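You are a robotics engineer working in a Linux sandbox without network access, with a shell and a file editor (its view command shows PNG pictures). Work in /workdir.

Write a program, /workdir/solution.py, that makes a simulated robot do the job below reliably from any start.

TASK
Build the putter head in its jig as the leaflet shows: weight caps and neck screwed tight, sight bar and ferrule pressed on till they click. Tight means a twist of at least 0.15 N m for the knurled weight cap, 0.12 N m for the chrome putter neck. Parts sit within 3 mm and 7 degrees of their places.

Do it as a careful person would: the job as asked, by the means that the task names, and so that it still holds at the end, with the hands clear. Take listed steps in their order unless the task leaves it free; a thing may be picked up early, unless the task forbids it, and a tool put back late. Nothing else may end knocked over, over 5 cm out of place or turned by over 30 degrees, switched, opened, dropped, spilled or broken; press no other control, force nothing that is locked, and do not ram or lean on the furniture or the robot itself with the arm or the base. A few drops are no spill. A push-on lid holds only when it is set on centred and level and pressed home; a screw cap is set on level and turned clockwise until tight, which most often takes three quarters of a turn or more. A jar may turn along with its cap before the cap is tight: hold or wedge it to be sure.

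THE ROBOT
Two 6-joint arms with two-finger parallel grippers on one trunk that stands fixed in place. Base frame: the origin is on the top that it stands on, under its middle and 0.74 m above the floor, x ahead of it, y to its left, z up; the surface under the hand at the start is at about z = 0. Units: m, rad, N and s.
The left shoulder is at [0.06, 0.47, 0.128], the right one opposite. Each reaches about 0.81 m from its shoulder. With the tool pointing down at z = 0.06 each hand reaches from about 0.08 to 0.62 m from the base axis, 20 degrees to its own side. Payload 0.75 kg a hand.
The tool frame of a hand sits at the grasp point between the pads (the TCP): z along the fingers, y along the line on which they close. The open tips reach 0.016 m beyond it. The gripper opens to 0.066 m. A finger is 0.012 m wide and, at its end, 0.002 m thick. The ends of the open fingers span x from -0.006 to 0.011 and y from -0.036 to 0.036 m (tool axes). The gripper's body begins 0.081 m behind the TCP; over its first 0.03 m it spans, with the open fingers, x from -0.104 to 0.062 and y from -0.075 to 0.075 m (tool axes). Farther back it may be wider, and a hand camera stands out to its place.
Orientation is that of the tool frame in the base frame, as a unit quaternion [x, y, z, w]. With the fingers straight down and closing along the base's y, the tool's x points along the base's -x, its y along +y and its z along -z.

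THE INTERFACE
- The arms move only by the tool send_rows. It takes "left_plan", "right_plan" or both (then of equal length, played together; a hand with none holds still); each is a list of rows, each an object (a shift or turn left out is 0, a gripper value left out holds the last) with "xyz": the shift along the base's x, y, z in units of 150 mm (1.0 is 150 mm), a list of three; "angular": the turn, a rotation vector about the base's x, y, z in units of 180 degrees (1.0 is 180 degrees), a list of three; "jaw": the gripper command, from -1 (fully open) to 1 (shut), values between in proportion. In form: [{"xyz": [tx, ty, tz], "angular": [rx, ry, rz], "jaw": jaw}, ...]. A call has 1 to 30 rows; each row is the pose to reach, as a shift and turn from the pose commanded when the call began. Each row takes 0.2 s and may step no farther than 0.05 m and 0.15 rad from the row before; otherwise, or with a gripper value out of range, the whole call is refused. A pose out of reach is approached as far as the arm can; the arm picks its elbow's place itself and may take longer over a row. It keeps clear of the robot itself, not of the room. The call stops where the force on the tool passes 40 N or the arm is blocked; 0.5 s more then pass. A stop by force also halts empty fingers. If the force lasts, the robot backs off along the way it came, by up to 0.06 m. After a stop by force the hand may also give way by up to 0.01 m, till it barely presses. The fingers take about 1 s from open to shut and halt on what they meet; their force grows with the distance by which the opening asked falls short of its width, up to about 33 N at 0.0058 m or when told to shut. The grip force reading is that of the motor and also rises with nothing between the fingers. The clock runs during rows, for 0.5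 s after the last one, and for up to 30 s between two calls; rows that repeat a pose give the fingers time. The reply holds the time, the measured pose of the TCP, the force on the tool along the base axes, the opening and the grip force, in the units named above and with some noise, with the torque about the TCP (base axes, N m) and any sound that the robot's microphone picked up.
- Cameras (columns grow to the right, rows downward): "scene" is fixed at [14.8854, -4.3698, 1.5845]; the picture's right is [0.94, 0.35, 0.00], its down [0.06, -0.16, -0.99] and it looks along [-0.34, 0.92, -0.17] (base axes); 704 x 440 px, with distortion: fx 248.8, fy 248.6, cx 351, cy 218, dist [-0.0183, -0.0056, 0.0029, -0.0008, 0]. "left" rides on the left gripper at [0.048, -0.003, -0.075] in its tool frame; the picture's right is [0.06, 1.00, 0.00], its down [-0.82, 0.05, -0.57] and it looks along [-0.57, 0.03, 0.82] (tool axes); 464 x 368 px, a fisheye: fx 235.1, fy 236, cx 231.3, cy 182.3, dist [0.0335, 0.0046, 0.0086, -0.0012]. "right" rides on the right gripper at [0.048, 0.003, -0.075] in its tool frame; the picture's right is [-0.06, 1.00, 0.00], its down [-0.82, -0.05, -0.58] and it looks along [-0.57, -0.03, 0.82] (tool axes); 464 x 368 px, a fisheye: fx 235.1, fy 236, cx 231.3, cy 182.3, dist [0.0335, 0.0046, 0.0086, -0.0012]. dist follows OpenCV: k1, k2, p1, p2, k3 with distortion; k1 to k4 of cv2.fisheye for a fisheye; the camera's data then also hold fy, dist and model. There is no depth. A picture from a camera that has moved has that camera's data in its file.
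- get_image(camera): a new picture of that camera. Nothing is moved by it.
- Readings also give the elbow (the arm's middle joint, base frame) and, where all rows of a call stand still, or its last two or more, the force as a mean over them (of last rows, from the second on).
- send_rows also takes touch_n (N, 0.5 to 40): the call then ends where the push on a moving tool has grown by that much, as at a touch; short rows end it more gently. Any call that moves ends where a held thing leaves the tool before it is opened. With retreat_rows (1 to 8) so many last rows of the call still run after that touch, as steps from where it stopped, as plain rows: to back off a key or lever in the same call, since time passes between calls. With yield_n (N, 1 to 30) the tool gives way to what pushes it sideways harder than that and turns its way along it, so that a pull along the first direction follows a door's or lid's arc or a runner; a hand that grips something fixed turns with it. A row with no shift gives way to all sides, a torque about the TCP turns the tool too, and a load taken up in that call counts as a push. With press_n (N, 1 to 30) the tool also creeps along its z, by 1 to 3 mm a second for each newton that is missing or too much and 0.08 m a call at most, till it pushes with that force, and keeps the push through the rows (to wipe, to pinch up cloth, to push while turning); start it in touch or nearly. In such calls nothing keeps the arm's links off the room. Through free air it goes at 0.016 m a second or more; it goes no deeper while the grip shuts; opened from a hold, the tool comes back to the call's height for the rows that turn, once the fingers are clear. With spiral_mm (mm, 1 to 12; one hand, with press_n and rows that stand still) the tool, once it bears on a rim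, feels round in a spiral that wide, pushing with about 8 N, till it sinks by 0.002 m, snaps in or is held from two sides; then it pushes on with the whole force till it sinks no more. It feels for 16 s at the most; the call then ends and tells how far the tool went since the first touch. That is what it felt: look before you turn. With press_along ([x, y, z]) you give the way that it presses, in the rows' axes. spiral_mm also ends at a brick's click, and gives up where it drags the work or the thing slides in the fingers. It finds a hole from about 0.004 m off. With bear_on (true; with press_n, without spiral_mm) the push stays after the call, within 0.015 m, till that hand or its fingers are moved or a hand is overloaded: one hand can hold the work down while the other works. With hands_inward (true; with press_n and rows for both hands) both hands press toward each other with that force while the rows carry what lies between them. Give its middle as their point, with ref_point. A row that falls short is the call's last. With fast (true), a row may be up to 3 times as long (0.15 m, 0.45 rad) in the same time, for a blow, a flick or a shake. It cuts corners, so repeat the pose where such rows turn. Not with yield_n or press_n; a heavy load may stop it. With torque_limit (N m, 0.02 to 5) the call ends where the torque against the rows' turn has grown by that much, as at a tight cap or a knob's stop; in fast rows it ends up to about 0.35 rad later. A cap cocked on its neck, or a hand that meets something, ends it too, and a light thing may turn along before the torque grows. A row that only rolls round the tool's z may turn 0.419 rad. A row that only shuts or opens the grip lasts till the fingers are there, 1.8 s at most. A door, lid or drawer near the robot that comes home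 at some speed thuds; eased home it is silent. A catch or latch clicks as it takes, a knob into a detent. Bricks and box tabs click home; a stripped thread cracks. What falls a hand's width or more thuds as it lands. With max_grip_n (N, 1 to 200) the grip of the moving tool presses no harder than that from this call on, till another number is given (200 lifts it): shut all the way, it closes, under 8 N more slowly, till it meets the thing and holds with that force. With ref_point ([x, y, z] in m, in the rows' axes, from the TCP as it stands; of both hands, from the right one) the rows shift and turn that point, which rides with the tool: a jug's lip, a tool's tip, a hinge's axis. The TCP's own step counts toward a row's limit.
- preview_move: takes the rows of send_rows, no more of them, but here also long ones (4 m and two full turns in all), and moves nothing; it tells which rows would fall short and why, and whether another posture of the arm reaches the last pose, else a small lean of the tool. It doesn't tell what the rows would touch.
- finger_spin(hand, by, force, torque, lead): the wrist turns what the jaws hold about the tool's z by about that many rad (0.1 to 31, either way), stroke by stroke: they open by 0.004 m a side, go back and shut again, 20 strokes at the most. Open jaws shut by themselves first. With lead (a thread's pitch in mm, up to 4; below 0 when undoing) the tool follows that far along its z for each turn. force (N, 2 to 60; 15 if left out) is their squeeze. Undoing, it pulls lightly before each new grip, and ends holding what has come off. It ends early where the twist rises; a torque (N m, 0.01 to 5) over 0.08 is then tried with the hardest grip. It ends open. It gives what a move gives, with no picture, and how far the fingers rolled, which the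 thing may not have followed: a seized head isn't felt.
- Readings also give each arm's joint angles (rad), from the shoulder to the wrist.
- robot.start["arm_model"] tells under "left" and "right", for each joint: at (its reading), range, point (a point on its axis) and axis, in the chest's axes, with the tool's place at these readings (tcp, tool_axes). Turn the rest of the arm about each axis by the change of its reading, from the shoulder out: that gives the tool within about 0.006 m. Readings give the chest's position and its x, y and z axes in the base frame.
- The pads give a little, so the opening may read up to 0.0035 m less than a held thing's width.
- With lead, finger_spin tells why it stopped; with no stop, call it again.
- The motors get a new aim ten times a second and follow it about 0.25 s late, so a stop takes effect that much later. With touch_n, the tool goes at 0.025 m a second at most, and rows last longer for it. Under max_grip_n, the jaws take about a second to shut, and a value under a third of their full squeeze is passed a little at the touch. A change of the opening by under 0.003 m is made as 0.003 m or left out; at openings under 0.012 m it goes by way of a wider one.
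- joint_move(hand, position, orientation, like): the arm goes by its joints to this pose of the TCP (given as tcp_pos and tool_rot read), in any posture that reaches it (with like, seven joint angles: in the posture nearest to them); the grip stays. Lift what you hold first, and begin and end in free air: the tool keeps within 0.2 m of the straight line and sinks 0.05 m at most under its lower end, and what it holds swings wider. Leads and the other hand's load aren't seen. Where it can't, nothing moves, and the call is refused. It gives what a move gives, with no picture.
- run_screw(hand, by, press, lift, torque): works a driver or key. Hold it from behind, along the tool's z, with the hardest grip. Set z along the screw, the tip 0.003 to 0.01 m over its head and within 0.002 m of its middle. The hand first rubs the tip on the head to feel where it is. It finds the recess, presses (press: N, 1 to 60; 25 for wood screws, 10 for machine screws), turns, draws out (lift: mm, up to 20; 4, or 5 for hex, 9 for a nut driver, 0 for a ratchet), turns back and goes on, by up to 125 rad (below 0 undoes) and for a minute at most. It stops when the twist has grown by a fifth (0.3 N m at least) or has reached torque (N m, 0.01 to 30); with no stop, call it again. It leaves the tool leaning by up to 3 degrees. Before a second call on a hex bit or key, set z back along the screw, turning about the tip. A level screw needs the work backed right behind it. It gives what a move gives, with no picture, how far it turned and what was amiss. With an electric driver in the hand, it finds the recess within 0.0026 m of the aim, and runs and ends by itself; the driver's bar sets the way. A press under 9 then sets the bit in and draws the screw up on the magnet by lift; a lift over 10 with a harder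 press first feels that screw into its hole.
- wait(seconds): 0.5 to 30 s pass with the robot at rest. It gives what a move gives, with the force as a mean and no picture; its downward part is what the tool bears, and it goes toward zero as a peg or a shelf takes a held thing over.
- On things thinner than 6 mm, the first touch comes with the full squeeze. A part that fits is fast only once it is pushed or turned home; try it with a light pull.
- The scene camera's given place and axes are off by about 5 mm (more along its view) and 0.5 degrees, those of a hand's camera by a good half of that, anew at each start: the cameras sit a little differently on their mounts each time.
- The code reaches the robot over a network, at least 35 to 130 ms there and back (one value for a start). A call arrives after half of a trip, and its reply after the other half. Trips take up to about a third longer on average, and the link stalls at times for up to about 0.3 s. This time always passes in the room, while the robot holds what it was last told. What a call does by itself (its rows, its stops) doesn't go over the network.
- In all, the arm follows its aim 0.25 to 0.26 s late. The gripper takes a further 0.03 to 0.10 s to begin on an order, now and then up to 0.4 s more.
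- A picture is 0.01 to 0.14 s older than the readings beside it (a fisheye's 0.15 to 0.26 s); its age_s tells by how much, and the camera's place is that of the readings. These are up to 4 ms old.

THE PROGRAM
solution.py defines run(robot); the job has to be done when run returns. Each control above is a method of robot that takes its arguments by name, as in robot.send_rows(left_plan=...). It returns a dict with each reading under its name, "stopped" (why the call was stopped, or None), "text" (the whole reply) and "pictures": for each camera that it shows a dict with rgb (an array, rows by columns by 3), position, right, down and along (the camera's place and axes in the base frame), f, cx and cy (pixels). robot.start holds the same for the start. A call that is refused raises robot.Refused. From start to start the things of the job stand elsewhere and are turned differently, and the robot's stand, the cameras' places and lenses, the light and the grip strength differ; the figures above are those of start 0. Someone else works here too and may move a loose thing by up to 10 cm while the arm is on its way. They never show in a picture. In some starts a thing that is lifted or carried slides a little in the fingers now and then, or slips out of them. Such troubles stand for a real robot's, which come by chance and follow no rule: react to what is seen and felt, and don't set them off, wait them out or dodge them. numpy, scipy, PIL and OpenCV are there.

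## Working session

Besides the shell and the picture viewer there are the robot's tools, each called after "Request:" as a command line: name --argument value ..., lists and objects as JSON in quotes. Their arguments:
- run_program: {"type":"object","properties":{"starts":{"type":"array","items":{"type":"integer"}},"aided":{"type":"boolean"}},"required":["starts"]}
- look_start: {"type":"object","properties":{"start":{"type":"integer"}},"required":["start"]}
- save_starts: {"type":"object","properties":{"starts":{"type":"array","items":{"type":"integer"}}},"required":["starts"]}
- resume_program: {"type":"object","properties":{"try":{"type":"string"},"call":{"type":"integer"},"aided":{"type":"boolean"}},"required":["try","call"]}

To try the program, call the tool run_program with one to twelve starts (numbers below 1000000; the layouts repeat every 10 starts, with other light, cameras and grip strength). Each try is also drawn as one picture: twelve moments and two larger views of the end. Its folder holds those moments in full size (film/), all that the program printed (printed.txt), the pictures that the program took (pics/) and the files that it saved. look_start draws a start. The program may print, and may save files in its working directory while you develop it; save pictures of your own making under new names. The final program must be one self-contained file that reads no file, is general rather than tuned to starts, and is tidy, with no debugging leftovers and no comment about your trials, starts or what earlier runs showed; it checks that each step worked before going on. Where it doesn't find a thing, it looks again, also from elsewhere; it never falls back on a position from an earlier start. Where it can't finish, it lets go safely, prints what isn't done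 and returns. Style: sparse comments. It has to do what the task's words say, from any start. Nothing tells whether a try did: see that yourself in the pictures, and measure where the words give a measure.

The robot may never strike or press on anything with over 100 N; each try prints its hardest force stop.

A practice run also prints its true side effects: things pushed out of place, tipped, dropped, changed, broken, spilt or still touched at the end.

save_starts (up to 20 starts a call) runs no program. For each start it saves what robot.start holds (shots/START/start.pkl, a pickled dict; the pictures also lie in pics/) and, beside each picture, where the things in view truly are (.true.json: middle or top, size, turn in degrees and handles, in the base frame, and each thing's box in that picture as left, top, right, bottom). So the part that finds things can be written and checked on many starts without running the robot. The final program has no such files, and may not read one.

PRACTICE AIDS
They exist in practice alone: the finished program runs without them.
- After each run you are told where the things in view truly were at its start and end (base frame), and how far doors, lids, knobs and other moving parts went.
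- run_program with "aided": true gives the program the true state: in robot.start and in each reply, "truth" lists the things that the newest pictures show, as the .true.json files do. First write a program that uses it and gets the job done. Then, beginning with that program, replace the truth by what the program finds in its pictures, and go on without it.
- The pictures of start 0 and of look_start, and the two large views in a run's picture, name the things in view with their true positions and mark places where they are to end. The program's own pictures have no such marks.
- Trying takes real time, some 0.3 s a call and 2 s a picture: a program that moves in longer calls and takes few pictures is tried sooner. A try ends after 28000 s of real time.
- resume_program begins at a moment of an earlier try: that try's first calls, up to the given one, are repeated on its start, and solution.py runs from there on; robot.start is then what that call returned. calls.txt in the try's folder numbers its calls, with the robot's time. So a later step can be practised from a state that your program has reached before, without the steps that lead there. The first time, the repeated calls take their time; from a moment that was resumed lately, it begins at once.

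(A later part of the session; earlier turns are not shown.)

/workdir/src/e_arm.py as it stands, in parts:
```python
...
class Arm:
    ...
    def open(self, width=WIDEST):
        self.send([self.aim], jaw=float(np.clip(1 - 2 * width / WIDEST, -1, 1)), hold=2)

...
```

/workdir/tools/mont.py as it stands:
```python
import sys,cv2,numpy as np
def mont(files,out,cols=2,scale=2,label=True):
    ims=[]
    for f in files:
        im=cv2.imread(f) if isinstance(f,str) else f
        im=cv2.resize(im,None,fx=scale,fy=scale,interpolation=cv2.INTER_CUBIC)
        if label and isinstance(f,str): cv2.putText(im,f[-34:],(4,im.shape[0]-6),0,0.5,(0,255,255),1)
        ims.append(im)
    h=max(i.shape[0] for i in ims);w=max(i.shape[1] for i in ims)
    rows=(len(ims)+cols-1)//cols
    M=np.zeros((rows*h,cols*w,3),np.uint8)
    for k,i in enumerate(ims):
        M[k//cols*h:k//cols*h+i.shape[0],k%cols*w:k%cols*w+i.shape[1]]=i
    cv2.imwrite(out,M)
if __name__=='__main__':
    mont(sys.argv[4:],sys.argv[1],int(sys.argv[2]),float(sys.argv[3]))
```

```bash
cd /workdir && cat tools/x3.py tools/devtail.py tools/build.py tools/snaps.py tools/calib4.py tools/fake.py tools/tfind.py; ls runs; ls runs/010_start3 | head -30
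```

```text
class Lost(Failed):
    pass


def fingers_loose():
    return np.array([1.0 * MM, 0.4 * MM, 1.0 * MM, 0.7 * DEG, 1.5 * DEG, 0.7 * DEG])


TIPS = np.array([PAD_MIDDLE, 0, TIP])


def pick(self, arm, part, hold, start):
    part.place(start)
    stand = self.stand_of(part)
    mark = stand if stand in self.kit.stands else self.kit.jig
    self.go_over(arm, raised(start @ hold.T, HOVER), mark, -1)
    for k, height in enumerate((0.02, 0.0)):
        view = arm.look()
        self.orient(arm, view, mark, wide=k == 0)
        if part is not mark:
            if self.refine(arm, view, part, sigma(2, 0, 0, 0 if part.name in ROUND else 3), grid(x=(8, 1), y=(8, 1))) < 0.15:
                snap(arm, "gone " + part.name)
                raise Lost("gone")
        snap(arm, "pick " + part.name)
        goal = raised(part.world() @ hold.T, height)
        if k:
            arm.open(min(WIDEST, hold.width + 12 * MM))
        arm.line(goal, 0.008)
    arm.steer(goal, TIPS, 0.6 * MM)
    arm.send([arm.aim], jaw=1.0, hold=2)
    note("shut", arm.width / MM, arm.reply[arm.side + "_gripper_force"], show6(gap(arm.tool.T, goal)), arm.force)
    view = arm.look()
    self.orient(arm, view, mark)
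    part.attach(arm.tool)
    arm.held = part
    self.refine(arm, view, part, fingers_loose())
    note(" in hand vs plan", show6(gap(part.T, inv(hold.T))))
    snap(arm, "shut " + part.name)
    arm.line(raised(arm.tool.T, 0.015), 0.005)
    arm.line(raised(arm.tool.T, HOVER - 0.012))
    note("lifted", arm.width / MM, arm.force)


def local(part, seat):
    d = gap(part.world(), seat)
    return show6(np.r_[d[:3] @ seat[:3, :3], d[3:] @ seat[:3, :3]])


def sight(self, arm, part, mark, first=False):
    view = arm.look()
    self.orient(arm, view, mark, wide=first)
    self.refine(arm, view, part, fingers_loose(), grid(x=(5, 1), z=(5, 1), ry=(8, 4)) if first else None)
    snap(arm, "over " + part.name)


def align(self, arm, part, seat, entry, mark, probes):
    self.go_over(arm, raised(seat, entry + 0.025) @ inv(part.T), mark)
    span = 0.0 if part.name in ROUND else 0.03
    for k, height in enumerate((0.008, 0.003)):
        sight(self, arm, part, mark, k == 0)
        arm.line(raised(seat, entry + height) @ inv(part.T), 0.008)
    ref = self.kit.jig.T[:3, :3]
    for k, (x, y) in enumerate(probes + [(0, 0)]):
        if k % 4 == 0 or k == len(probes):
            sight(self, arm, part, mark)
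        goal = nudged(raised(seat, entry), np.r_[ref @ [x * MM, y * MM, 0], 0, 0, 0]) @ inv(part.T)
        point = part.T[:3, 3]
        arm.steer(goal, point, 0.3 * MM, 0.003, span)
        aimed = apply(arm.chain.pose(arm.dipped(point, seat[2, 3] + entry) + arm.offset), point)
        arm.follow([arm.dipped(point, seat[2, 3] + entry - d * MM) for d in (-1, 2, 5)], touching=True)
        now = part.world()[:3, 3]
        top = raised(seat, entry)[:3, 3]
        note("PROBE", part.name, (aimed - top) @ ref / MM, "->", (now - top) @ ref / MM, arm.force)
        if k < len(probes):
            arm.line(raised(arm.tool.T, top[2] + 0.0035 - now[2]), 0.004)


def report(self, arm, part, seat, mark, tag):
    view = arm.look()
    self.orient(arm, view, mark)
    self.refine(arm, view, part, fingers_loose() if arm.held else sigma(2, 2, 2, 0 if part.name in ROUND else 2))
    snap(arm, tag + " " + part.name)
    note("REPORT", tag, part.name, local(part, seat), arm.force)


def lower(self, arm, part, seat, depth):
    goal = raised(seat, depth) @ inv(part.T)
    arm.line(goal, 0.003, touching=True)
    note("lowered", show6(gap(arm.tool.T, goal)), arm.force, arm.torque)


def release(self, arm, part, hold, parent):
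    arm.open(hold.width + 6 * MM)
    part.attach(parent)
    arm.held = None
    arm.line(raised(arm.tool.T, 0.03), 0.008)
    arm.open()


def carry(self, part, parent, place, entry, depth, after=None, probes=()):
    try:
        while True:
            seat = parent.world() @ place
            arm, hold, start, end, seats = self.next_carry(part, raised(seat, max(0, depth) * MM))
            end = raised(end, -max(0, depth) * MM * seats)
            pick(self, arm, part, hold, start)
            align(self, arm, part, end, entry * MM if seats else 0.002, self.kit.jig, list(probes) if seats else [])
            lower(self, arm, part, end, depth * MM if seats else -0.001)
            report(self, arm, part, end, self.kit.jig, "held")
            if after and seats:
                after(arm, part, end)
            release(self, arm, part, hold, parent if seats else None)
            part.place(end)
            report(self, arm, part, end, self.kit.jig, "free")
            if seats:
                return
    except Failed as e:
        note("FAILED", part.name, e)
        arm.held = None
        part.parent, part.T = None, flat(5, 5)
        arm.open()


def spin(torque):
    def go(arm, part, end):
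        for k in range(2):
            r = arm.robot.finger_spin(hand=arm.side, by=14, force=15, torque=torque, lead=1.0)
            before = arm.tool.T
            T = part.world()
            arm.read(r)
            arm.resync()
            part.place(T)
            note("spin", show6(gap(arm.tool.T, before)), arm.width / MM, arm.torque)
    return go


def press(arm, part, end):
    for n in (10, 20, 28):
        arm.send([arm.aim], hold=8, press_n=n)
        note("press", n, local(part, end), arm.force, arm.width / MM)
    arm.resync()


STAR = [(0, 0), (1, 0), (-1, 0), (0, 1), (0, -1), (2, 0), (-2, 0), (0, 2), (0, -2), (3, 0), (0, -3)]


def run(robot):
    self = Cell(robot)
    self.survey()
    kit = self.kit
    for arm in self.arms:
        self.park(arm)
    carry(self, kit.frame, kit.jig, at_mm(0, 5, JIG_TOP), 10, -1)
    carry(self, kit.damper, kit.frame, at_mm(0, POCKET_Y, 6), 14, 7, None, STAR)
    carry(self, kit.insert, kit.frame, at_mm(0, SLOT_Y, 2), 18, 4, None, STAR)
    for rings, z in ((kit.brass, WING_TOP), (kit.red, WING_TOP + 8)):
        for ring, s in zip(rings, (1, -1)):
            carry(self, ring, kit.frame, at_mm(s * STUD_X, STUD_Y, z), STUD_TOP - z, 1, None, STAR if ring is kit.brass[1] else ())
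    for cap, s in zip(kit.caps, (1, -1)):
        carry(self, cap, kit.frame, at_mm(s * STUD_X, STUD_Y, 20), STUD_TOP - 20, 0, spin(0.2), STAR if s < 0 else ())
    carry(self, kit.plate, kit.frame, at_mm(0, PIN_Y, 20), 15, -1)
    carry(self, kit.bar, kit.frame, at_mm(0, 11, 25), 4, -1, press)
    carry(self, kit.neck, kit.frame, at_mm(PIN_X, PIN_Y, 25), 10, 0, spin(0.17))
    carry(self, kit.ferrule, kit.frame, at_mm(PIN_X, PIN_Y, 67), 20, -1, press)
    for arm in self.arms:
        self.park(arm)


import pickle, time, traceback
np.set_printoptions(suppress=True, linewidth=200, precision=2)
CALLS, SNAPS, CELL, EXTRA = [], [], [], []


def show(T):
    flip = T[2, 2] < 0
    S = T @ pose(R=DOWN) if flip else T
    return "(%.1f %.1f %.1f y%.1f t%.1f)" % (*(T[:3, 3] / MM), yaw_of(S) / DEG, tilt_of(S) / DEG)


def show6(d):
    return "[%.2f %.2f %.2f | %.2f %.2f %.2f]" % (*(d[:3] / MM), *(d[3:] / DEG))


LOG = open("notes.txt", "w")


def note(*a):
    print("#%d" % len(CALLS), *[("%.2f" % x if isinstance(x, (float, np.floating)) else [round(float(y), 2) for y in x] if isinstance(x, list) else x) for x in a], file=LOG, flush=True)


def snap(arm, tag):
    c = CELL[0]
    n = max(i for i, k in enumerate(CALLS) if k[0] == "get_image") + 1
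    SNAPS.append(dict(n=n, side=arm.side, tag=tag, cam=arm.camera.T.copy(), tool=arm.tool.T.copy(), width=arm.width, q=arm.q.copy(),
                      bodies=[b.world().copy() for b in c.kit.bodies + [c.kit.leaflet]], held=c.kit.bodies.index(arm.held) if arm.held else None))


class Recorder:
    def __init__(self, robot):
        self.robot, self.start, self.Refused = robot, robot.start, robot.Refused

    def __getattr__(self, name):
        def call(**k):
            r = getattr(self.robot, name)(**k)
            CALLS.append((name, k, {a: b for a, b in r.items() if a != "pictures"}))
            extra = [l for l in r["text"].split("\n") if not l.startswith(("time", "left", "right", "chest", "head", "stops so far"))]
            if name != "get_image" and (extra or r["stopped"]):
                note("REPLY", name, r["stopped"], "|", " / ".join(extra))
            return r
        return call


real_run = run
real_init = Cell.__init__


def init(self, robot):
    CELL.append(self)
    real_init(self, robot)


Cell.__init__ = init


def run(robot):
    t = time.process_time()
    try:
        real_run(Recorder(robot))
    except Exception:
        note(traceback.format_exc())
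        print(traceback.format_exc()[-400:])
    pickle.dump(dict(calls=CALLS, snaps=SNAPS, start=robot.start, extra=EXTRA), open("log.pkl", "wb"))
    print("calls", len(CALLS), "pics", sum(c[0] == "get_image" for c in CALLS), "cpu %.0f" % (time.process_time() - t))
import sys,glob,re
mode=sys.argv[1] if len(sys.argv)>1 else 'dev'
files=sorted(glob.glob('/workdir/src/*.py'))+sys.argv[2:]
s=''.join(open(f).read() for f in files)
if mode=='final':
    s=''.join(l for l in s.splitlines(True) if not l.rstrip().endswith('# dev'))
else:
    s+=open('/workdir/tools/devtail.py').read()
compile(s,'solution.py','exec')
open('/workdir/solution.py','w').write(s);print(len(s.splitlines()),'lines')
"""usage: snaps.py RUN n[,n..] [cols scale x0 y0 x1 y1]; n = picture call number"""
import sys;sys.path.insert(0,'/workdir/tools')
from dev import *
from types import SimpleNamespace as NS
loadsrc(globals(),['a_geom.py','b_models.py','c_see.py','d_find.py','e_arm.py','../tools/ba.py'])
def rundir(r):
    r=str(r).split(':');return glob.glob(f'/workdir/runs/{int(r[0]):03d}_start'+(r[1] if r[1:] else '*'))[0]
_ORDER={}
def loadpic(d,n,side):
    if d not in _ORDER:
        ns=[int(l.split()[0]) for l in open(d+'/calls.txt') if 'get_image' in l]
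        fs=sorted([f for f in glob.glob(d+'/pics/*.png') if int(os.path.basename(f).split('_')[0])>0],key=lambda f:int(os.path.basename(f).split('_')[0]))
        assert len(ns)==len(fs),(len(ns),len(fs));_ORDER[d]=dict(zip(ns,fs))
    f=_ORDER[d][n];j=json.load(open(f[:-4]+'.json'));j['rgb']=cv2.imread(f)[...,::-1].copy();return j
def restore(d,s):
    kit=Kit();tool=Body('tool',[],s['tool'].copy());B=kit.bodies+[kit.leaflet]
    for b,T in zip(B,s['bodies']): b.parent=None;b.T=T.copy()
    if s['held'] is not None: B[s['held']].attach(tool)
    H=[]
    for g in (1,-1):
        f,k=finger_solids(g);H.append(Body('finger',f,pose((0,g*s['width']/2,0)),tool));H.append(Body('knuckle',k,None,H[-1]))
    return View(loadpic(d,s['n'],s['side']),Body('camera',[],s['cam'],tool)),kit,B+H,tool
if __name__=='__main__':
    d=rundir(sys.argv[1]);S={s['n']:s for s in pickle.load(open(d+'/log.pkl','rb'))['snaps']}
    a=[float(x) for x in sys.argv[3:]];a+=[3,3,130,20,340,220][len(a):];ims=[]
    for n in sys.argv[2].split(','):
        raw=n.endswith('r');s=S[int(n.rstrip('r'))];v,kit,scene,tool=restore(d,s)
        im=draw(v,scene,[b for b in scene if b.name not in VAGUE][:1 if raw else None] ,int(a[1]),[int(x) for x in a[2:]]).copy()
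        if raw: im=cv2.resize(((v.rgb/255)**0.75*255).astype(np.uint8)[int(a[3]):int(a[5]),int(a[2]):int(a[4]),::-1],None,fx=int(a[1]),fy=int(a[1]),interpolation=cv2.INTER_CUBIC)
        cv2.putText(im,f"{s['n']} {s['tag']}",(4,14),0,0.5,(0,255,255),1);ims.append(im)
    mont(ims,'/workdir/view/a.png',int(a[0]),1)
import sys;sys.path.insert(0,'/workdir/tools')
from snaps import *
from scipy.optimize import least_squares
np.set_printoptions(suppress=True,linewidth=200,precision=2)
par,V=pickle.load(open('tools/c3.pkl','rb'));L=pickle.load(open(rundir('10:3')+'/log.pkl','rb'));st=L['start']
k0=Kit();truth={'jig':flat(.28,-.1305,0,-90*DEG),'frame':flat(.318,.06,0,-94*DEG),'peg board':flat(.314,-.361,0,-90*DEG),'plate rest':flat(.179,.22,0,-87*DEG)}
bel={b.name:T for b,T in zip(k0.stands,L['snaps'][0]['bodies'])}
for side in('right','left'):
    a=Arm(None,side,st);rows=[]
    for n,s,q,T,tag,names in V:
        if s!=side: continue
        m=[k for k in truth if k in names]
        if len(m)>1 and 'jig' in m and n>22 and set(m)<={'jig','frame'}: m=['jig']
        if len(m)!=1: continue
        Tt=truth[m[0]]@inv(bel[m[0]])@T
        a.offset=np.zeros(6);a.q=q;a.believe(Tt);rows.append((n,m[0],q,Tt,a.offset.copy(),tag))
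        if len(sys.argv)>1: print(n,m[0][:5],tag[:4],q.round(2),(a.offset*1e3).round(1),gap(Tt,a.chain.pose(q))*[1e3,1e3,1e3,57.3,57.3,57.3])
    def res(x,comp):
        out=[]
        for n,m,q,T,_,tag in rows:
            off=x[:6]+(x[6:12]*a.sag(q)*1e3 if comp else 0)
            d=gap(T,a.chain.pose(q+off*1e-3));out.append(d*[1e3,1e3,1e3,57.3,57.3,57.3])
        return np.array(out)
    for comp in(0,1):
        r=least_squares(lambda x:np.r_[(res(x,comp)*[1,1,1,3,3,3]).ravel(),x*1e-2],np.zeros(12));R=res(r.x,comp)
        print(side,comp,r.x,'rms',R.std(0))
        for m in truth:
            k=[i for i,w in enumerate(rows) if w[1]==m]
            if k: print('   ',m,len(k),R[k].mean(0),R[k].std(0))
"""Dry run: ideal kinematics, start pictures only; catches crashes and shows the plans."""
import sys,pickle,numpy as np
g={};exec(compile(open('/workdir/solution.py').read(),'solution.py','exec'),g);globals().update(g)
for s in sys.argv[1:]:
    st=pickle.load(open(f'/workdir/shots/{s}/start.pkl','rb'))
    class R: start=st;Refused=Exception
    c=Cell(R());c.survey();kit=c.kit;t=time.time()
    def go(part,parent,local,up=0):
        for _ in range(2):
            arm,hold,a,b,seats=c.next_carry(part,parent.world()@local)
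            part.parent=None;part.T=b
            if seats: part.T=raised(b,-up*MM);part.attach(parent);return
    go(kit.frame,kit.jig,at_mm(0,5,14));go(kit.damper,kit.frame,at_mm(0,POCKET_Y,13),7);go(kit.insert,kit.frame,at_mm(0,SLOT_Y,6),4)
    for P,z in((kit.brass,4),(kit.red,12),(kit.caps,20)):
        for p,k in zip(P,(1,-1)): go(p,kit.frame,at_mm(39*k,32,z))
    go(kit.plate,kit.frame,at_mm(0,-34,20));go(kit.bar,kit.frame,at_mm(0,11,25));go(kit.neck,kit.frame,at_mm(45,-34,25));go(kit.ferrule,kit.frame,at_mm(45,-34,67))
    print(s,time.time()-t)
import sys;sys.path.insert(0,'/workdir/tools')
from dev import *
loadsrc(globals(),['a_geom.py','b_models.py','c_see.py','d_find.py','../tools/ba.py'])
np.set_printoptions(suppress=True,linewidth=170,precision=2)
NAMES={'frame':'black putter frame','peg board':'wooden peg board','plate rest':'wooden plate rest','leaflet':'leaflet'}
ims=[]
for s in [int(a) for a in sys.argv[1:]] or sorted(int(x) for x in os.listdir('/workdir/shots'))[1:]:
    d=pickle.load(open(f'/workdir/shots/{s}/start.pkl','rb'));pic=d['pictures']['scene']
    tr={t['name']:t for t in json.load(open(f'/workdir/shots/{s}/pics/000_scene.true.json'))['things']}
    v=View(pic,Body('cam',[],pose(pic['position'],np.c_[pic['right'],pic['down'],pic['along']])))
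    kit=Kit();t0=time.time();out=[]
    plan=Plan(v,[],(0.3,0),np.array([0.42,0.7]),0.004,0.01)
    for b in kit.stands:
        fam=kit.family(b);res=[]
        for T in sightings(plan,fam,np.arange(0,360,7.5)*DEG,4):
            b.T=T;q=fit(v,fam,fam,{b:sigma(6,3,0.3,5)},(7,4,2));w=sum(x[1] for x in q.values())
            res.append((sum(x[0]*x[1] for x in q.values())/(w+10),b.T))
        k=int(np.argmax([r[0] for r in res]));b.T=res[k][1]
        t=tr.get(NAMES.get(b.name))
        e=np.r_[(b.T[:2,3]-t['centre'][:2])*1e3,wrap(yaw_of(b.T)-t['yaw']*DEG)/DEG].round() if t else np.r_[b.T[:2,3]*1e3,yaw_of(b.T)/DEG].round()
        out.append(f"{b.name[-5:]} {e.astype(int)} {' '.join('%d'%(100*r[0]) for r in res)}")
    t1=time.time()
    T,sc=leaflet_pose([Plan(v,kit.bodies,(0.45,0),np.array([0.6,0.8]),0.005)],kit.jig.T[:2,3]);t=tr['leaflet']
    print(s,' | '.join(out),'| leaf',np.r_[(T[:2,3]-t['centre'][:2])*1e3,wrap((yaw_of(T)-t['yaw']*DEG))/DEG].round().astype(int),round(sc,2),round(t1-t0,1),round(time.time()-t1,1))
002_start1
004_start6
005_start6
006_start6
007_start6
008_start6
009_start6
010_start3
010_start4
calls.txt
film
film.png
log.pkl
notes.txt
pics
printed.txt
solution.py
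```

View /workdir/shots/3/pics/000_scene.png

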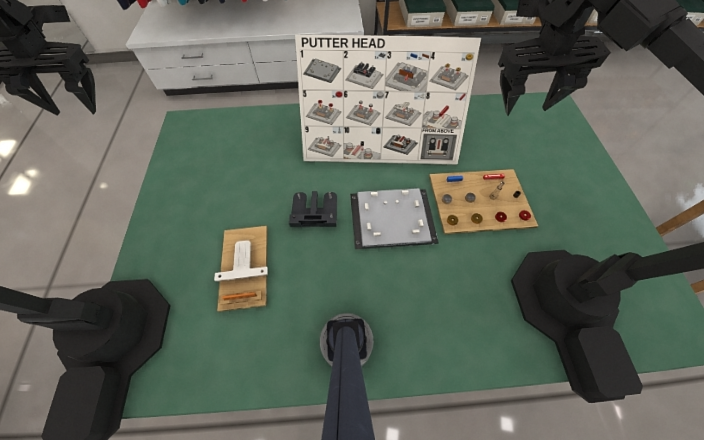

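```bash
cd /workdir && python3 -c "
import json
j=json.load(open('shots/3/pics/000_scene.true.json'))
for t in j['things']: print({k:v for k,v in t.items() if k!='box'})
print([k for k in j])
"; grep -v -E "steer|route|PROBE" runs/010_start3/notes.txt | cut -c1-170 | head -90
```

```text
{'name': 'black putter frame', 'centre': [0.318, 0.06, 0.018], 'size': [0.112, 0.1, 0.035], 'yaw': -94.0, 'tilt': 0, 'foot_top_z': [0.0, 0.035]}
{'name': 'orange face insert', 'centre': [0.104, 0.215, 0.02], 'size': [0.066, 0.004, 0.023], 'yaw': -87.0, 'tilt': 0, 'foot_top_z': [0.008, 0.031]}
{'name': 'blue damper block', 'centre': [0.376, -0.306, 0.015], 'size': [0.04, 0.01, 0.014], 'yaw': -90.0, 'tilt': 0, 'foot_top_z': [0.008, 0.022]}
{'name': 'brass weight ring', 'centre': [0.256, -0.271, 0.012], 'size': [0.026, 0.026, 0.008], 'yaw': -90.0, 'tilt': 0, 'foot_top_z': [0.008, 0.016]}
{'name': 'red weight ring', 'centre': [0.257, -0.391, 0.012], 'size': [0.026, 0.026, 0.008], 'yaw': -90.0, 'tilt': 0, 'foot_top_z': [0.008, 0.016]}
{'name': 'brass weight ring', 'centre': [0.257, -0.331, 0.012], 'size': [0.026, 0.026, 0.008], 'yaw': -90.0, 'tilt': 0, 'foot_top_z': [0.008, 0.016]}
{'name': 'red weight ring', 'centre': [0.257, -0.451, 0.012], 'size': [0.026, 0.026, 0.008], 'yaw': -90.0, 'tilt': 0, 'foot_top_z': [0.008, 0.016]}
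{'name': 'white crown plate', 'centre': [0.189, 0.22, 0.02], 'size': [0.112, 0.088, 0.008], 'yaw': -87.0, 'tilt': 0, 'foot_top_z': [0.016, 0.025]}
{'name': 'knurled weight cap', 'centre': [0.316, -0.271, 0.014], 'size': [0.024, 0.024, 0.012], 'yaw': -90.0, 'tilt': 0, 'foot_top_z': [0.008, 0.02]}
{'name': 'knurled weight cap', 'centre': [0.317, -0.331, 0.014], 'size': [0.024, 0.024, 0.012], 'yaw': -90.0, 'tilt': 0, 'foot_top_z': [0.008, 0.02]}
{'name': 'red sight bar', 'centre': [0.377, -0.411, 0.013], 'size': [0.01, 0.054, 0.01], 'yaw': 0.0, 'tilt': 0, 'foot_top_z': [0.008, 0.018]}
{'name': 'chrome putter neck', 'centre': [0.317, -0.391, 0.039], 'size': [0.016, 0.018, 0.062], 'yaw': -90.0, 'tilt': 0, 'foot_top_z': [0.008, 0.07]}
{'name': 'black ferrule', 'centre': [0.317, -0.451, 0.016], 'size': [0.014, 0.014, 0.015], 'yaw': -90.0, 'tilt': 0, 'foot_top_z': [0.008, 0.023]}
{'name': 'wooden peg board', 'centre': [0.314, -0.361, 0.008], 'size': [0.23, 0.175, 0.015], 'yaw': -90.0, 'tilt': 0, 'foot_top_z': [0.0, 0.015]}
{'name': 'leaflet', 'centre': [0.55, -0.131, 0.133], 'size': [0.42, 0.193, 0.265], 'yaw': -96.0, 'tilt': 0, 'foot_top_z': [0.0, 0.265]}
{'name': 'wooden plate rest', 'centre': [0.179, 0.22, 0.008], 'size': [0.1, 0.19, 0.016], 'yaw': -87.0, 'tilt': 0, 'foot_top_z': [0.0, 0.016]}
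['time_s', 'things']
#0 survey jig 0.87 (276.0 -133.2 -0.0 y-90.2 t0.0)
#0 survey frame 0.77 (314.6 56.2 -0.0 y-93.9 t0.0)
#0 survey peg board 0.86 (309.6 -364.7 -0.0 y-89.8 t0.0)
#0 survey plate rest 0.86 (176.1 214.9 -0.0 y-86.9 t0.0)
#2 plan frame right lean 0 cost 2.55 True (305.4 56.8 23.1 y-3.9 t0.0) (271.7 -133.2 37.1 y-0.2 t0.0)
#4 orient right frame 0.62 [-8.00 1.72 -0.98 | -0.84 -4.18 3.61]
#6 orient right frame 0.58 [0.45 -0.82 -0.11 | 0.10 0.07 0.01]
#21 shut 13.60 26.80 [0.59 0.51 1.02 | 0.22 0.46 -0.28] [ 7.4 17.  -0.3]
#22 orient right frame 0.61 [0.37 -0.56 -0.01 | -0.17 0.13 0.17]
#22 refine frame [0.63] 213.12 [0.00 0.01 0.03 | 0.16 0.01 0.02]
#22  in hand vs plan [0.71 0.01 0.94 | 0.16 -0.59 -0.09]
#24 lifted 13.60 [ -6.4 -11.9  -3.5]
#26 orient right jig 0.73 [6.11 14.69 8.30 | -0.06 -0.05 -0.18]
#26 refine frame [0.71, 0.71, 0.71] 251.35 [-0.10 -0.05 0.05 | -0.10 -0.11 0.10]
#28 orient right jig 0.64 [-0.16 -0.45 0.11 | 0.25 -0.03 0.00]
#28 refine frame [0.65] 235.08 [-0.11 -0.02 0.21 | 0.11 -0.13 0.07]
#30 orient right jig 0.59 [0.04 -0.04 -0.32 | 0.03 0.06 0.01]
#30 refine frame [0.64] 247.38 [-0.03 -0.05 -0.12 | -0.09 -0.15 -0.09]
#37 lowered [0.16 0.39 2.27 | 0.12 0.09 -0.03] [1.  0.5 8.7] [-0.13  0.27  0.07]
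#38 orient right jig 0.61 [-0.01 -0.13 -0.04 | 0.00 0.03 -0.00]
#38 refine frame [0.66] 258.92 [0.08 0.05 -0.12 | 0.00 -0.13 0.07]
#38 REPORT held frame [-0.36 0.03 1.33 | 0.00 0.12 -0.10] [1.  0.5 8.7]
#42 orient right jig 0.66 [-0.29 0.12 0.30 | 0.04 -0.30 -0.01]
#42 refine frame [0.71] 273.69 [-0.40 -0.10 1.11 | 0.01 0.17 -0.02]
#42 REPORT free frame [-0.40 -0.10 1.11 | 0.01 0.17 -0.02] [-0.1 -1.3 -3.5]
#42 plan damper right lean 0 cost 1.54 True (371.9 -306.7 32.1 y90.2 t0.0) (246.3 -130.1 52.3 y89.8 t0.2)
#44 orient right peg board 0.73 [-0.07 -4.68 0.23 | -0.05 0.06 0.10]
#44 refine damper [0.85, 0.85, 0.84] 61.64 [-0.15 0.07 -0.00 | 0.00 0.00 0.31]
#46 orient right peg board 0.71 [0.16 -0.17 -0.48 | -0.06 0.01 0.03]
#46 refine damper [0.75, 0.75, 0.76] 80.68 [0.13 0.01 -0.00 | 0.00 -0.00 -0.41]
#52 shut 8.60 27.00 [-0.35 -0.09 0.58 | 0.10 -0.07 -0.04] [-2.9 -1.9  0.9]
#53 orient right peg board 0.54 [0.01 0.12 -0.65 | -0.02 0.05 0.12]
#53 refine damper [0.56] 70.45 [-0.01 0.13 0.81 | 0.13 0.36 0.09]
#53  in hand vs plan [0.05 -0.19 0.74 | 0.11 0.44 0.17]
#55 lifted 8.60 [-1.  -0.7 -4.8]
#57 orient right jig 0.76 [0.65 -0.33 0.03 | -0.10 0.10 0.00]
#57 refine damper [0.55, 0.63, 0.65] 66.86 [-2.10 0.08 3.19 | 0.06 -3.45 -0.13]
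#59 orient right jig 0.75 [-0.09 0.25 -0.06 | -0.04 0.03 -0.02]
#59 refine damper [0.72] 66.72 [-0.01 0.04 -0.35 | -0.02 0.04 0.01]
#61 orient right jig 0.72 [-0.02 0.07 -0.06 | -0.01 0.07 -0.05]
#61 refine damper [0.75] 65.81 [0.12 -0.08 -0.28 | 0.00 0.45 0.02]
#86 orient right jig 0.75 [0.29 0.06 0.16 | -0.06 0.02 -0.02]
#86 refine damper [0.73] 64.78 [0.09 0.01 -0.15 | 0.00 0.06 0.02]
#116 orient right jig 0.74 [-0.27 -0.06 0.00 | 0.03 0.02 0.05]
#116 refine damper [0.74] 65.62 [0.02 0.02 -0.10 | -0.01 -0.08 0.09]
#139 orient right jig 0.73 [0.26 0.26 -0.07 | -0.01 -0.05 -0.11]
#139 refine damper [0.74] 66.17 [-0.01 0.01 -0.06 | -0.02 -0.19 0.32]
#145 lowered [0.12 0.18 2.26 | 0.12 -0.12 0.02] [3.  7.2 0.3] [-0.13 -0.03  0.05]
#146 orient right jig 0.72 [0.03 0.20 -0.03 | -0.01 0.02 0.08]
#146 refine damper [0.72] 55.87 [-0.15 -0.08 0.10 | -0.07 -0.33 0.06]
#146 REPORT held damper [-0.60 0.27 9.12 | 0.03 0.44 0.04] [3.  7.2 0.3]
#150 orient right jig 0.75 [-0.22 -0.22 0.36 | 0.09 0.06 -0.04]
#150 refine damper [0.81] 56.00 [0.82 0.10 0.64 | 0.03 0.14 -0.28]
#150 REPORT free damper [0.82 0.10 0.64 | 0.03 0.14 -0.28] [ 1.1  0.3 -2.8]
#150 plan face insert left lean 20 cost 4.71 True (101.0 213.9 40.8 y-86.9 t20.0) (235.5 -129.8 53.9 y-90.2 t19.8)
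#153 orient left plate rest 0.71 [-0.97 -2.04 -1.47 | -0.15 -2.03 -3.24]
#153 refine face insert [0.27, 0.27, 0.24] 79.00 [-0.20 -0.52 -0.00 | 0.00 0.00 0.76]
#155 orient left plate rest 0.70 [0.17 -0.64 0.08 | 0.08 0.20 -0.01]
#155 refine face insert [0.32, 0.32, 0.29] 87.00 [-0.04 -0.09 -0.00 | 0.00 0.00 0.08]
#158 shut 2.90 26.50 [-0.60 -0.03 -1.25 | 0.07 0.14 -0.32] [ 0.2 -2.6  2.4]
#159 orient left plate rest 0.63 [0.26 -0.63 -0.92 | 0.65 -0.53 0.07]
#159 refine face insert [0.38] 97.00 [0.59 -0.22 0.46 | -0.14 0.24 0.16]
#159  in hand vs plan [0.09 -0.06 -1.71 | 0.19 -0.45 -0.23]
#161 lifted 2.90 [-1.3 -0.1 -4.3]
#163 orient left jig 0.68 [2.67 1.93 10.94 | -0.52 0.84 -1.25]
#163 refine face insert [0.63, 0.69, 0.66] 101.00 [-0.68 -0.08 0.08 | 0.00 0.40 0.21]
#165 orient left jig 0.66 [0.27 0.24 0.04 | 0.09 -0.17 -0.07]
#165 refine face insert [0.68] 107.00 [0.07 -0.01 0.35 | 0.06 0.42 0.10]
#167 orient left jig 0.63 [0.19 0.09 -0.08 | 0.05 0.24 0.04]
#167 refine face insert [0.72] 106.00 [-0.01 0.01 0.05 | -0.03 0.26 -0.01]
#202 orient left jig 0.64 [-0.49 -0.21 -0.39 | -0.02 -0.39 0.16]
#202 refine face insert [0.64] 105.00 [0.16 -0.06 0.01 | 0.13 0.29 0.09]
#240 orient left jig 0.66 [0.24 0.43 0.08 | 0.00 0.13 -0.13]
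#240 refine face insert [0.61] 105.00 [0.04 0.11 0.13 | -0.18 0.27 -0.15]
#268 orient left jig 0.60 [-0.33 -0.28 -0.38 | 0.01 -0.13 0.03]
#268 refine face insert [0.57] 105.00 [0.10 -0.06 0.50 | 0.29 0.23 0.25]
#275 lowered [0.10 -0.19 0.24 | -0.29 -0.19 -0.17] [ 1.  -2.6  4.8] [0.11 0.08 0.04]
#276 orient left jig 0.60 [-0.13 0.34 0.01 | 0.13 0.02 -0.06]
#276 refine face insert [0.76] 118.00 [0.50 -0.06 -0.00 | -0.01 -1.02 -0.29]
#276 REPORT held face insert [-0.54 -0.02 4.09 | 0.08 -1.18 0.03] [ 1.  -2.6  4.8]
#280 orient left jig 0.65 [0.57 0.04 0.39 | -0.15 0.20 -0.04]
#280 refine face insert [0.96] 116.00 [0.47 -0.02 0.53 | 0.12 -0.23 -0.00]
#280 REPORT free face insert [0.47 -0.02 0.53 | 0.12 -0.23 -0.00] [ 0.3 -1.  -2.7]
#280 plan brass ring right lean 0 cost 1.04 True (254.3 -333.6 26.6 y30.2 t0.0) (315.2 -170.6 38.7 y29.8 t0.2)
#284 orient right peg board 0.75 [-0.76 2.61 3.67 | 0.02 0.23 -0.17]
#284 refine brass ring [0.56, 0.55, 0.55] 63.08 [0.06 0.07 -0.00 | -0.00 0.00 -0.00]
#286 orient right peg board 0.71 [-0.34 -0.44 -0.74 | 0.02 0.03 0.09]
#286 refine brass ring [0.58, 0.58, 0.4] 72.61 [0.01 0.03 -0.00 | 0.00 0.00 -0.00]
#289 shut 23.30 27.30 [-0.49 0.69 -0.19 | 0.21 0.12 -0.77] [1.1 1.8 4.6]
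#290 orient right peg board 0.60 [-0.23 0.11 -0.10 | -0.16 0.07 -0.16]
```

```bash
cd /workdir && cat tools/ba.py tools/calib3.py tools/dev.py; grep -E "REPLY" runs/010_start3/notes.txt | cut -c1-300 | head -20; tail -5 runs/010_start3/calls.txt | cut -c1-200; cat runs/010_start3/printed.txt
```

```text
def draw(v,scene,bodies,s=3,crop=None):
    im=cv2.resize(v.rgb.astype(np.uint8)[...,::-1],None,fx=s,fy=s,interpolation=cv2.INTER_CUBIC)
    e=Edges(v,scene,bodies,2.0,3000)
    if len(e.local):
        e.match(2);sh,sc=e.peaks(np.zeros(len(e.uv)),1.)
        for u,a,b in zip(e.uv,sh,sc):
            c=(0,255,0) if b>0.3 and abs(a)<0.7 else (0,255,255) if b>0.3 else (255,0,255)
            cv2.circle(im,tuple(((u+.5)*s-.5).round().astype(int)),1 if s>3 else 0,c,-1 if s>3 else 2)
    if crop: im=im[crop[1]*s:crop[3]*s,crop[0]*s:crop[2]*s]
    return im
class E2(Edges):
    def points(self, body, scene, eye, spacing, most):
        loc,al,so=Edges.points(self,body,scene,eye,spacing,most)
        e=apply(inv(body.world()),eye);ids=np.zeros(len(loc),int);fr=np.zeros(len(loc))
        for k in np.unique(so):
            a,b=body.solids[k].edges(e);m=np.flatnonzero(so==k)
            d=loc[m,None]-a;t=((d*(b-a)).sum(-1)/(((b-a)**2).sum(-1)+1e-15)).clip(0,1)
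            j=norm(d-t[...,None]*(b-a)).argmin(1);ids[m]=j;fr[m]=t[np.arange(len(m)),j]
        return loc,al,so*1000+ids+fr*0.999
    def relocal(self,solids):
        out=self.local.copy()
        for k,b in enumerate(self.bodies):
            if b.name not in solids: continue
            e=apply(inv(b.world()),self.view.eye());m=np.flatnonzero(self.which==k);so=(self.solid[m]//1000).astype(int)
            for q in np.unique(so):
                a,c=solids[b.name][q].edges(e);mm=m[so==q];j=(self.solid[mm]%1000).astype(int);fr=(self.solid[mm]%1)/0.999
                out[mm]=a[j]+(c-a)[j]*fr[:,None]
        return out
def ba_step(views,par,models,free,shared,reach,par0,psig=3.,spread=None):
    # views: list of (view, scene, bodies, {mover:sigma}, priors); shared: {body:sigma}
    names=list(free);n=len(names);sh=list(shared)
    base={m:f(NS(par)) for m,f in models.items()}
    alt=[]
    for k in names:
        q=dict(par);q[k]+=0.05;d={}
        for m,f in models.items():
            S=f(NS(q))
            if any(not np.allclose(a.edges(np.array([.3,.2,.1]))[0],b.edges(np.array([.3,.2,.1]))[0],atol=1e-8,rtol=0) for a,b in zip(S,base[m])): d[m]=S
        alt.append(d)
    N=n+6*len(sh);data=[]
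    for v,scene,bodies,own,pri in views:
        for b in scene:
            if b.name in base: b.solids=base[b.name]
        e=E2(v,scene,bodies,3.,900);e.match(reach+1)
        uv0=v.project(e.world(e.relocal(base)))
        Jp=np.stack([((v.project(e.world(e.relocal(d)))-uv0)*e.normal).sum(1)/0.05 if d else np.zeros(len(uv0)) for d in alt],1) if n else np.zeros((len(uv0),0))
        data.append((e,np.c_[Jp,e.slopes(sh)] if sh else Jp,e.slopes(list(own)),own,pri))
    x=np.zeros(N);ys=[np.zeros(d[2].shape[1]) for d in data]
    K=np.diag(np.concatenate([np.full(n,1/psig**2)]+[1/shared[b]**2 for b in sh]));dr=np.r_[[par[k]-par0[k] for k in names],np.zeros(6*len(sh))]
    for sp in np.geomspace(reach,spread or max(0.5,reach/4),6):
        H=K.copy();g=-K@dr;keep=[];res=[]
        for (e,A,B,own,pri),y in zip(data,ys):
            ex=A@x+B@y;s,sc=e.peaks(ex,1.5*sp);w=e.weight*sc/(1+((s-ex)/sp)**2)**2/max(.7,sp)**2
            Kc=np.diag(1/np.concatenate(list(own.values()))**2);dc=np.concatenate([gap(m.T,pri[m]) for m in own])
            Hb=np.linalg.inv((B.T*w)@B+Kc);C=(A.T*w)@B;gb=B.T@(w*s)-Kc@dc
            H+=(A.T*w)@A-C@Hb@C.T;g+=A.T@(w*s)-C@Hb@gb;keep.append((Hb,C,gb));res.append((s-ex)[sc>0.3])
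        x=np.linalg.solve(H,g);ys=[Hb@(gb-C.T@x) for Hb,C,gb in keep]
    for k,d in zip(names,x): par[k]+=d
    for i,b in enumerate(sh): b.T=nudged(b.T,x[n+6*i:n+6*i+6])
    for (e,A,B,own,pri),y in zip(data,ys):
        for i,m in enumerate(own): m.T=nudged(m.T,y[6*i:6*i+6])
    r=np.concatenate(res);print('reach',reach,'n',len(r),'mad',np.median(abs(r)).round(3),'bias',r.mean().round(3))
    return dict(zip(names,np.sqrt(np.diag(np.linalg.inv(H)))))
import sys;sys.path.insert(0,'/workdir/tools')
from snaps import *
from types import SimpleNamespace as NS
np.set_printoptions(suppress=True,linewidth=200,precision=2)
P0=dict(jbx=98,jby=77,jbz=4.7,jx=80,jy=75,jz=14.5,jch=0.6,f0=37,f1=53,fy0=-54.8,fy1=-45.2,fyt=-48.5,r0=31,r1=47,ry0=55.2,ry1=64.8,ryt=58.5,sx0=56.2,sx1=65.8,sxt=59.5,sya=-30,syb=25,sh=8,bz0=19.8,bz1=23.8,px=14.5,py=35,pr=3.7,pz=20.2,
 slot=-45.4,slw=2.3,slx=33.6,slo=29.6,pock=-34.6,pw=5.5,pl=20.5,bt=20,by=-25,wt=4,wx=21.5,wy=3,spw=6.8,spy=42.8,spz=19.5,wr=13.5,stx=39,sty=32,stz=27,str=2.6,pix=45,piy=-34,piz=26,nsz=35,
 plw=9,plt=5,tw=17,tl=79,rx=7,rw=1.6,ry0_=17,ry1_=73,rz=8.4,hr=3.4,hx=45,
 rr=13,rh=8,cr=12,ch=12,ct=11.7,nb=8.6,nbz=12,nr=7,nsh=42,ntr=4.2,ntz=62,fr=7,fh=15,fi=4.5,dx=20,dy=5,dz=14,bx=5,bly=27,bz=10,bs=1.2,bsl=24,ix=33,iy=2,iz=23,boz=8)
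def jig(p):
    S=[box(-p.jbx,p.jbx,-p.jby,p.jby,0,p.jbz,BASE),box(-p.jx,p.jx,-p.jy,p.jy,p.jbz,p.jz,STEEL)]
    B=[(rect(p.f0,p.f1,p.fy0,p.fy1),rect(p.f0,p.f1,p.fy0,p.fyt)),(rect(p.r0,p.r1,p.ry0,p.ry1),rect(p.r0,p.r1,p.ryt,p.ry1))]
    B+=[(rect(p.sx0,p.sx1,y-p.sh,y+p.sh),rect(p.sxt,p.sx1,y-p.sh,y+p.sh)) for y in(p.sya,p.syb)]
    for s in(1,-1):
        for foot,top in B:
            foot,top=mirrored(foot,s),mirrored(top,s);S+=[slab(foot,p.jz,p.bz0,NYLON),slab(foot,p.bz0,p.bz1,NYLON,top)]
        S.append(Cylinder(s*p.px,p.py,p.pr,p.jz,p.pz,NYLON))
    return S
def frame(p):
    slot,pocket=(p.slot-p.slw,p.slot+p.slw),(p.pock-p.pw,p.pock+p.pw);X=p.slx
    S=[box(-X,X,slot[1],pocket[0],0,p.bt,BLACK),box(-X,X,pocket[1],p.by,0,p.bt,BLACK),box(-X,X,-50,slot[1],0,2,BLACK),box(-p.wx,p.wx,p.by,p.wy,0,p.wt,BLACK),
       box(-p.spw,p.spw,p.by,p.spy,0,p.spz,BLACK),box(-p.pl,p.pl,*pocket,0,p.bt-0.3,HOLE)]
    for s in(1,-1):
        S+=[slab(mirrored(o,s),0,p.bt,BLACK) for o in(rect(X,56,-50,p.by),rect(p.slo,X,-50,slot[0]),rect(p.pl,X,*pocket))]
        S+=[slab(mirrored(tongue(p.wx,56,p.by,50,p.wr,p.wr),s),0,p.wt,BLACK),Cylinder(s*p.stx,p.sty,p.str,p.wt,p.stz,GREY),Cylinder(s*p.pix,p.piy,p.str,p.bt,p.nsz if s>0 else p.piz,GREY)]
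    return S
def plate(p):
    S=[box(-56,56,-9,p.plw,0,p.plt,WHITE),slab(tongue(-p.tw,p.tw,p.plw,p.tl,8,8),0,p.plt,WHITE)]
    for s in(1,-1): S+=[Cylinder(s*p.hx,0,p.hr,1,p.plt+0.05,(110,100,85)),box(s*p.rx-p.rw,s*p.rx+p.rw,p.ry0_,p.ry1_,p.plt,p.rz,WHITE)]
    return S
MODELS={'jig':jig,'frame':frame,'crown plate':plate,
 'brass ring':lambda p:[Cylinder(0,0,p.rr,0,p.rh,BRASS)],'red ring':lambda p:[Cylinder(0,0,p.rr,0,p.rh,DARK_RED)],
 'weight cap':lambda p:[Cylinder(0,0,p.cr,0,p.ch-0.3,MIRROR),Cylinder(0,0,p.ct,p.ch-0.3,p.ch,(128,128,134))],
 'neck':lambda p:[Cylinder(0,0,p.nb,0,p.nbz,MIRROR),Cylinder(0,0,p.nr,p.nbz,p.nsh-.3,MIRROR),Cylinder(0,0,p.nr+.02,p.nsh-.3,p.nsh,(75,75,78)),Cylinder(0,0,p.ntr,p.nsh,p.ntz-.3,MIRROR),Cylinder(0,0,p.ntr+.02,p.ntz-.3,p.ntz,(85,85,88))],
 'ferrule':lambda p:[Cylinder(0,0,p.fr,0,p.fh-.3,(62,50,38)),Cylinder(0,0,p.fr+.02,p.fh-.3,p.fh,JET)],
 'damper':lambda p:[box(-p.dx,p.dx,-p.dy,p.dy,0,p.dz,BLUE)],'sight bar':lambda p:[box(-p.bx,p.bx,-p.bly,p.bly,0,p.bz,RED),box(-p.bs,p.bs,-p.bsl,p.bsl,p.bz-1,p.bz+.1,WHITE)],
 'face insert':lambda p:[box(-p.ix,p.ix,-p.iy,p.iy,0,p.iz,ORANGE)]}
def views_of(run,ok):
    d=rundir(run);L=pickle.load(open(d+'/log.pkl','rb'));out=[];shared={};inh={}
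    k0=Kit();s0=L['snaps'][0]
    for b,T in zip(k0.stands,s0['bodies']): b.T=T.copy()
    seated=Body('frame',k0.frame.solids,k0.jig.T@at_mm(0,5,14.5));shared[seated]=sigma(1,1,0.01,1)
    for s in L['snaps']:
        if not ok(s['n']): continue
        v,kit,scene,tool=restore(d,s);own={tool:sigma(4,4,2,2)};B=[]
        for i,(b,b0) in enumerate(zip(kit.bodies,k0.bodies)):
            dist=norm(b.world()[:3,3]-b0.world()[:3,3]);near=norm(b.world()[:2,3]-tool.T[:2,3])
            if i==s['held']:
                if s['tag'].startswith('shut') and b.name!='frame': T=b0.world() if b.name=='weight cap' else b.world();inh[b.name]=inv(tool.T)@T;b.parent=None;b.T=pose(np.r_[T[:2,3],b0.world()[2,3]],rot(UP*yaw_of(T)));own[b]=sigma(1,0.05,0.1,0 if b.name in RND else 1)
                else:
                    own[b]=sigma(1,1,0.7,0.7)
                    if b.name=='weight cap': b.T=inh[b.name]
                B.append(b)
            elif dist<0.006:
                if b.name!='face insert': b.T=b0.world().copy()
                st=b if b0.parent is None else kit.bodies[k0.bodies.index(b0.parent)]
                if norm(st.world()[:2,3]-tool.T[:2,3])<0.13 and b.name!='face insert': B.append(b)
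            elif b.name=='frame': scene[i]=seated;B+=[seated]*int(near<0.1)
            elif near<0.1 and b.name in('red ring','damper','face insert'): own[b]=sigma(1,0.7,0.3,0 if b.name in RND else 1);B.append(b)
        if B: out.append((v,scene,B,own,{m:m.T.copy() for m in own},s))
    return out,shared
RND=("brass ring","red ring","weight cap","neck","ferrule")
if __name__=='__main__':
    V,sh=views_of('10:3',lambda n:n<=531 or n in(538,540,546,687,689,695,776,778,782,818,820,825,854,856,861))
    V2,sh2=views_of('8',lambda n:n<=37 or 77<=n<=130);V+=V2;sh.update(sh2)
    par=dict(P0);free=[k for k in P0 if k not in('jch','boz','fi')]
    for reach in(3,2,2,1.5):
        sd=ba_step([v[:5] for v in V],par,MODELS,free,sh,reach,P0,1.0)
    print(' '.join(f'{k}={par[k]:.2f}({sd[k]:.2f})' for k in free))
    for b in sh: print((inv(V[0][1][0].T)@b.T if b is list(sh)[0] else inv(V2[0][1][0].T)@b.T)[:3,3]/MM)
    ims=[]
    for n in map(int,sys.argv[1].split(',')):
        v=[v for v in V if v[5]['n']==n][0];ims.append(draw(v[0],v[1],v[2],4,[180,85,285,215]))
        for m in v[3]: print(n,m.name,(m.T[:3,3]/MM).round(2),gap(m.T,v[4][m])*[1e3,1e3,1e3,57,57,57])
    mont(ims,'/workdir/view/a.png',4,1)
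    pickle.dump((par,[(v[5]['n'],v[5]['side'],v[5]['q'],list(v[3])[0].T,v[5]['tag'],[b.name for b in v[2]]) for v in V[:-len(V2)]]),open('/workdir/tools/c3.pkl','wb'))
import sys,json,pickle,glob,time,os
sys.path.insert(0,'/workdir/tools')
from mont import mont
def loadsrc(g,names):
    for n in names:
        exec(compile(open('/workdir/src/'+n).read(),n,'exec'),g)
#532 REPLY finger_spin the grip shut on nothing | fingers rolled: 2.793 / strokes: 2 / stopped: the grip shut on nothing
#533 REPLY finger_spin the jaws are shut, and hold nothing | fingers rolled: 0.0 / strokes: 0 / stopped: the jaws are shut, and hold nothing
#680 REPLY finger_spin the grip shut on nothing | fingers rolled: 2.618 / strokes: 2 / stopped: the grip shut on nothing
#681 REPLY finger_spin the grip shut on nothing | fingers rolled: 0.017 / strokes: 1 / stopped: the grip shut on nothing
#740 REPLY send_rows stopped in row 3 (right hand): the force on the tool passed its limit at 41 N (the readings are from after the stop); the commanded pose is now the measured one | stops so far: 1, the hardest at 41 N / stopped in row 3 (right hand): the force on the tool passed its limit at 41 N
#741 REPLY send_rows None | stops so far: 1, the hardest at 41 N
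#742 REPLY send_rows None | stops so far: 1, the hardest at 41 N
#743 REPLY send_rows None | stops so far: 1, the hardest at 41 N
#744 REPLY send_rows None | stops so far: 1, the hardest at 41 N
#745 REPLY send_rows None | stops so far: 1, the hardest at 41 N
#746 REPLY send_rows None | stops so far: 1, the hardest at 41 N
#747 REPLY send_rows None | stops so far: 1, the hardest at 41 N
#748 REPLY send_rows stopped in row 2 (right hand): the force on the tool passed its limit at 40 N (the readings are from after the stop); the commanded pose is now the measured one | stops so far: 2, the hardest at 41 N / stopped in row 2 (right hand): the force on the tool passed its limit at 40 N
#749 REPLY send_rows None | stops so far: 2, the hardest at 41 N
#750 REPLY send_rows None | stops so far: 2, the hardest at 41 N
#752 REPLY send_rows None | stops so far: 2, the hardest at 41 N
#753 REPLY send_rows None | stops so far: 2, the hardest at 41 N
#754 REPLY send_rows None | stops so far: 2, the hardest at 41 N
#756 REPLY send_rows None | stops so far: 2, the hardest at 41 N
#758 REPLY send_rows None | stops so far: 2, the hardest at 41 N
879 1294.0 s send_rows
880 1295.8 s send_rows
881 1296.0 s get_image
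882 1302.6 s send_rows
883 1304.4 s send_rows
calls 883 pics 122 cpu 42
```

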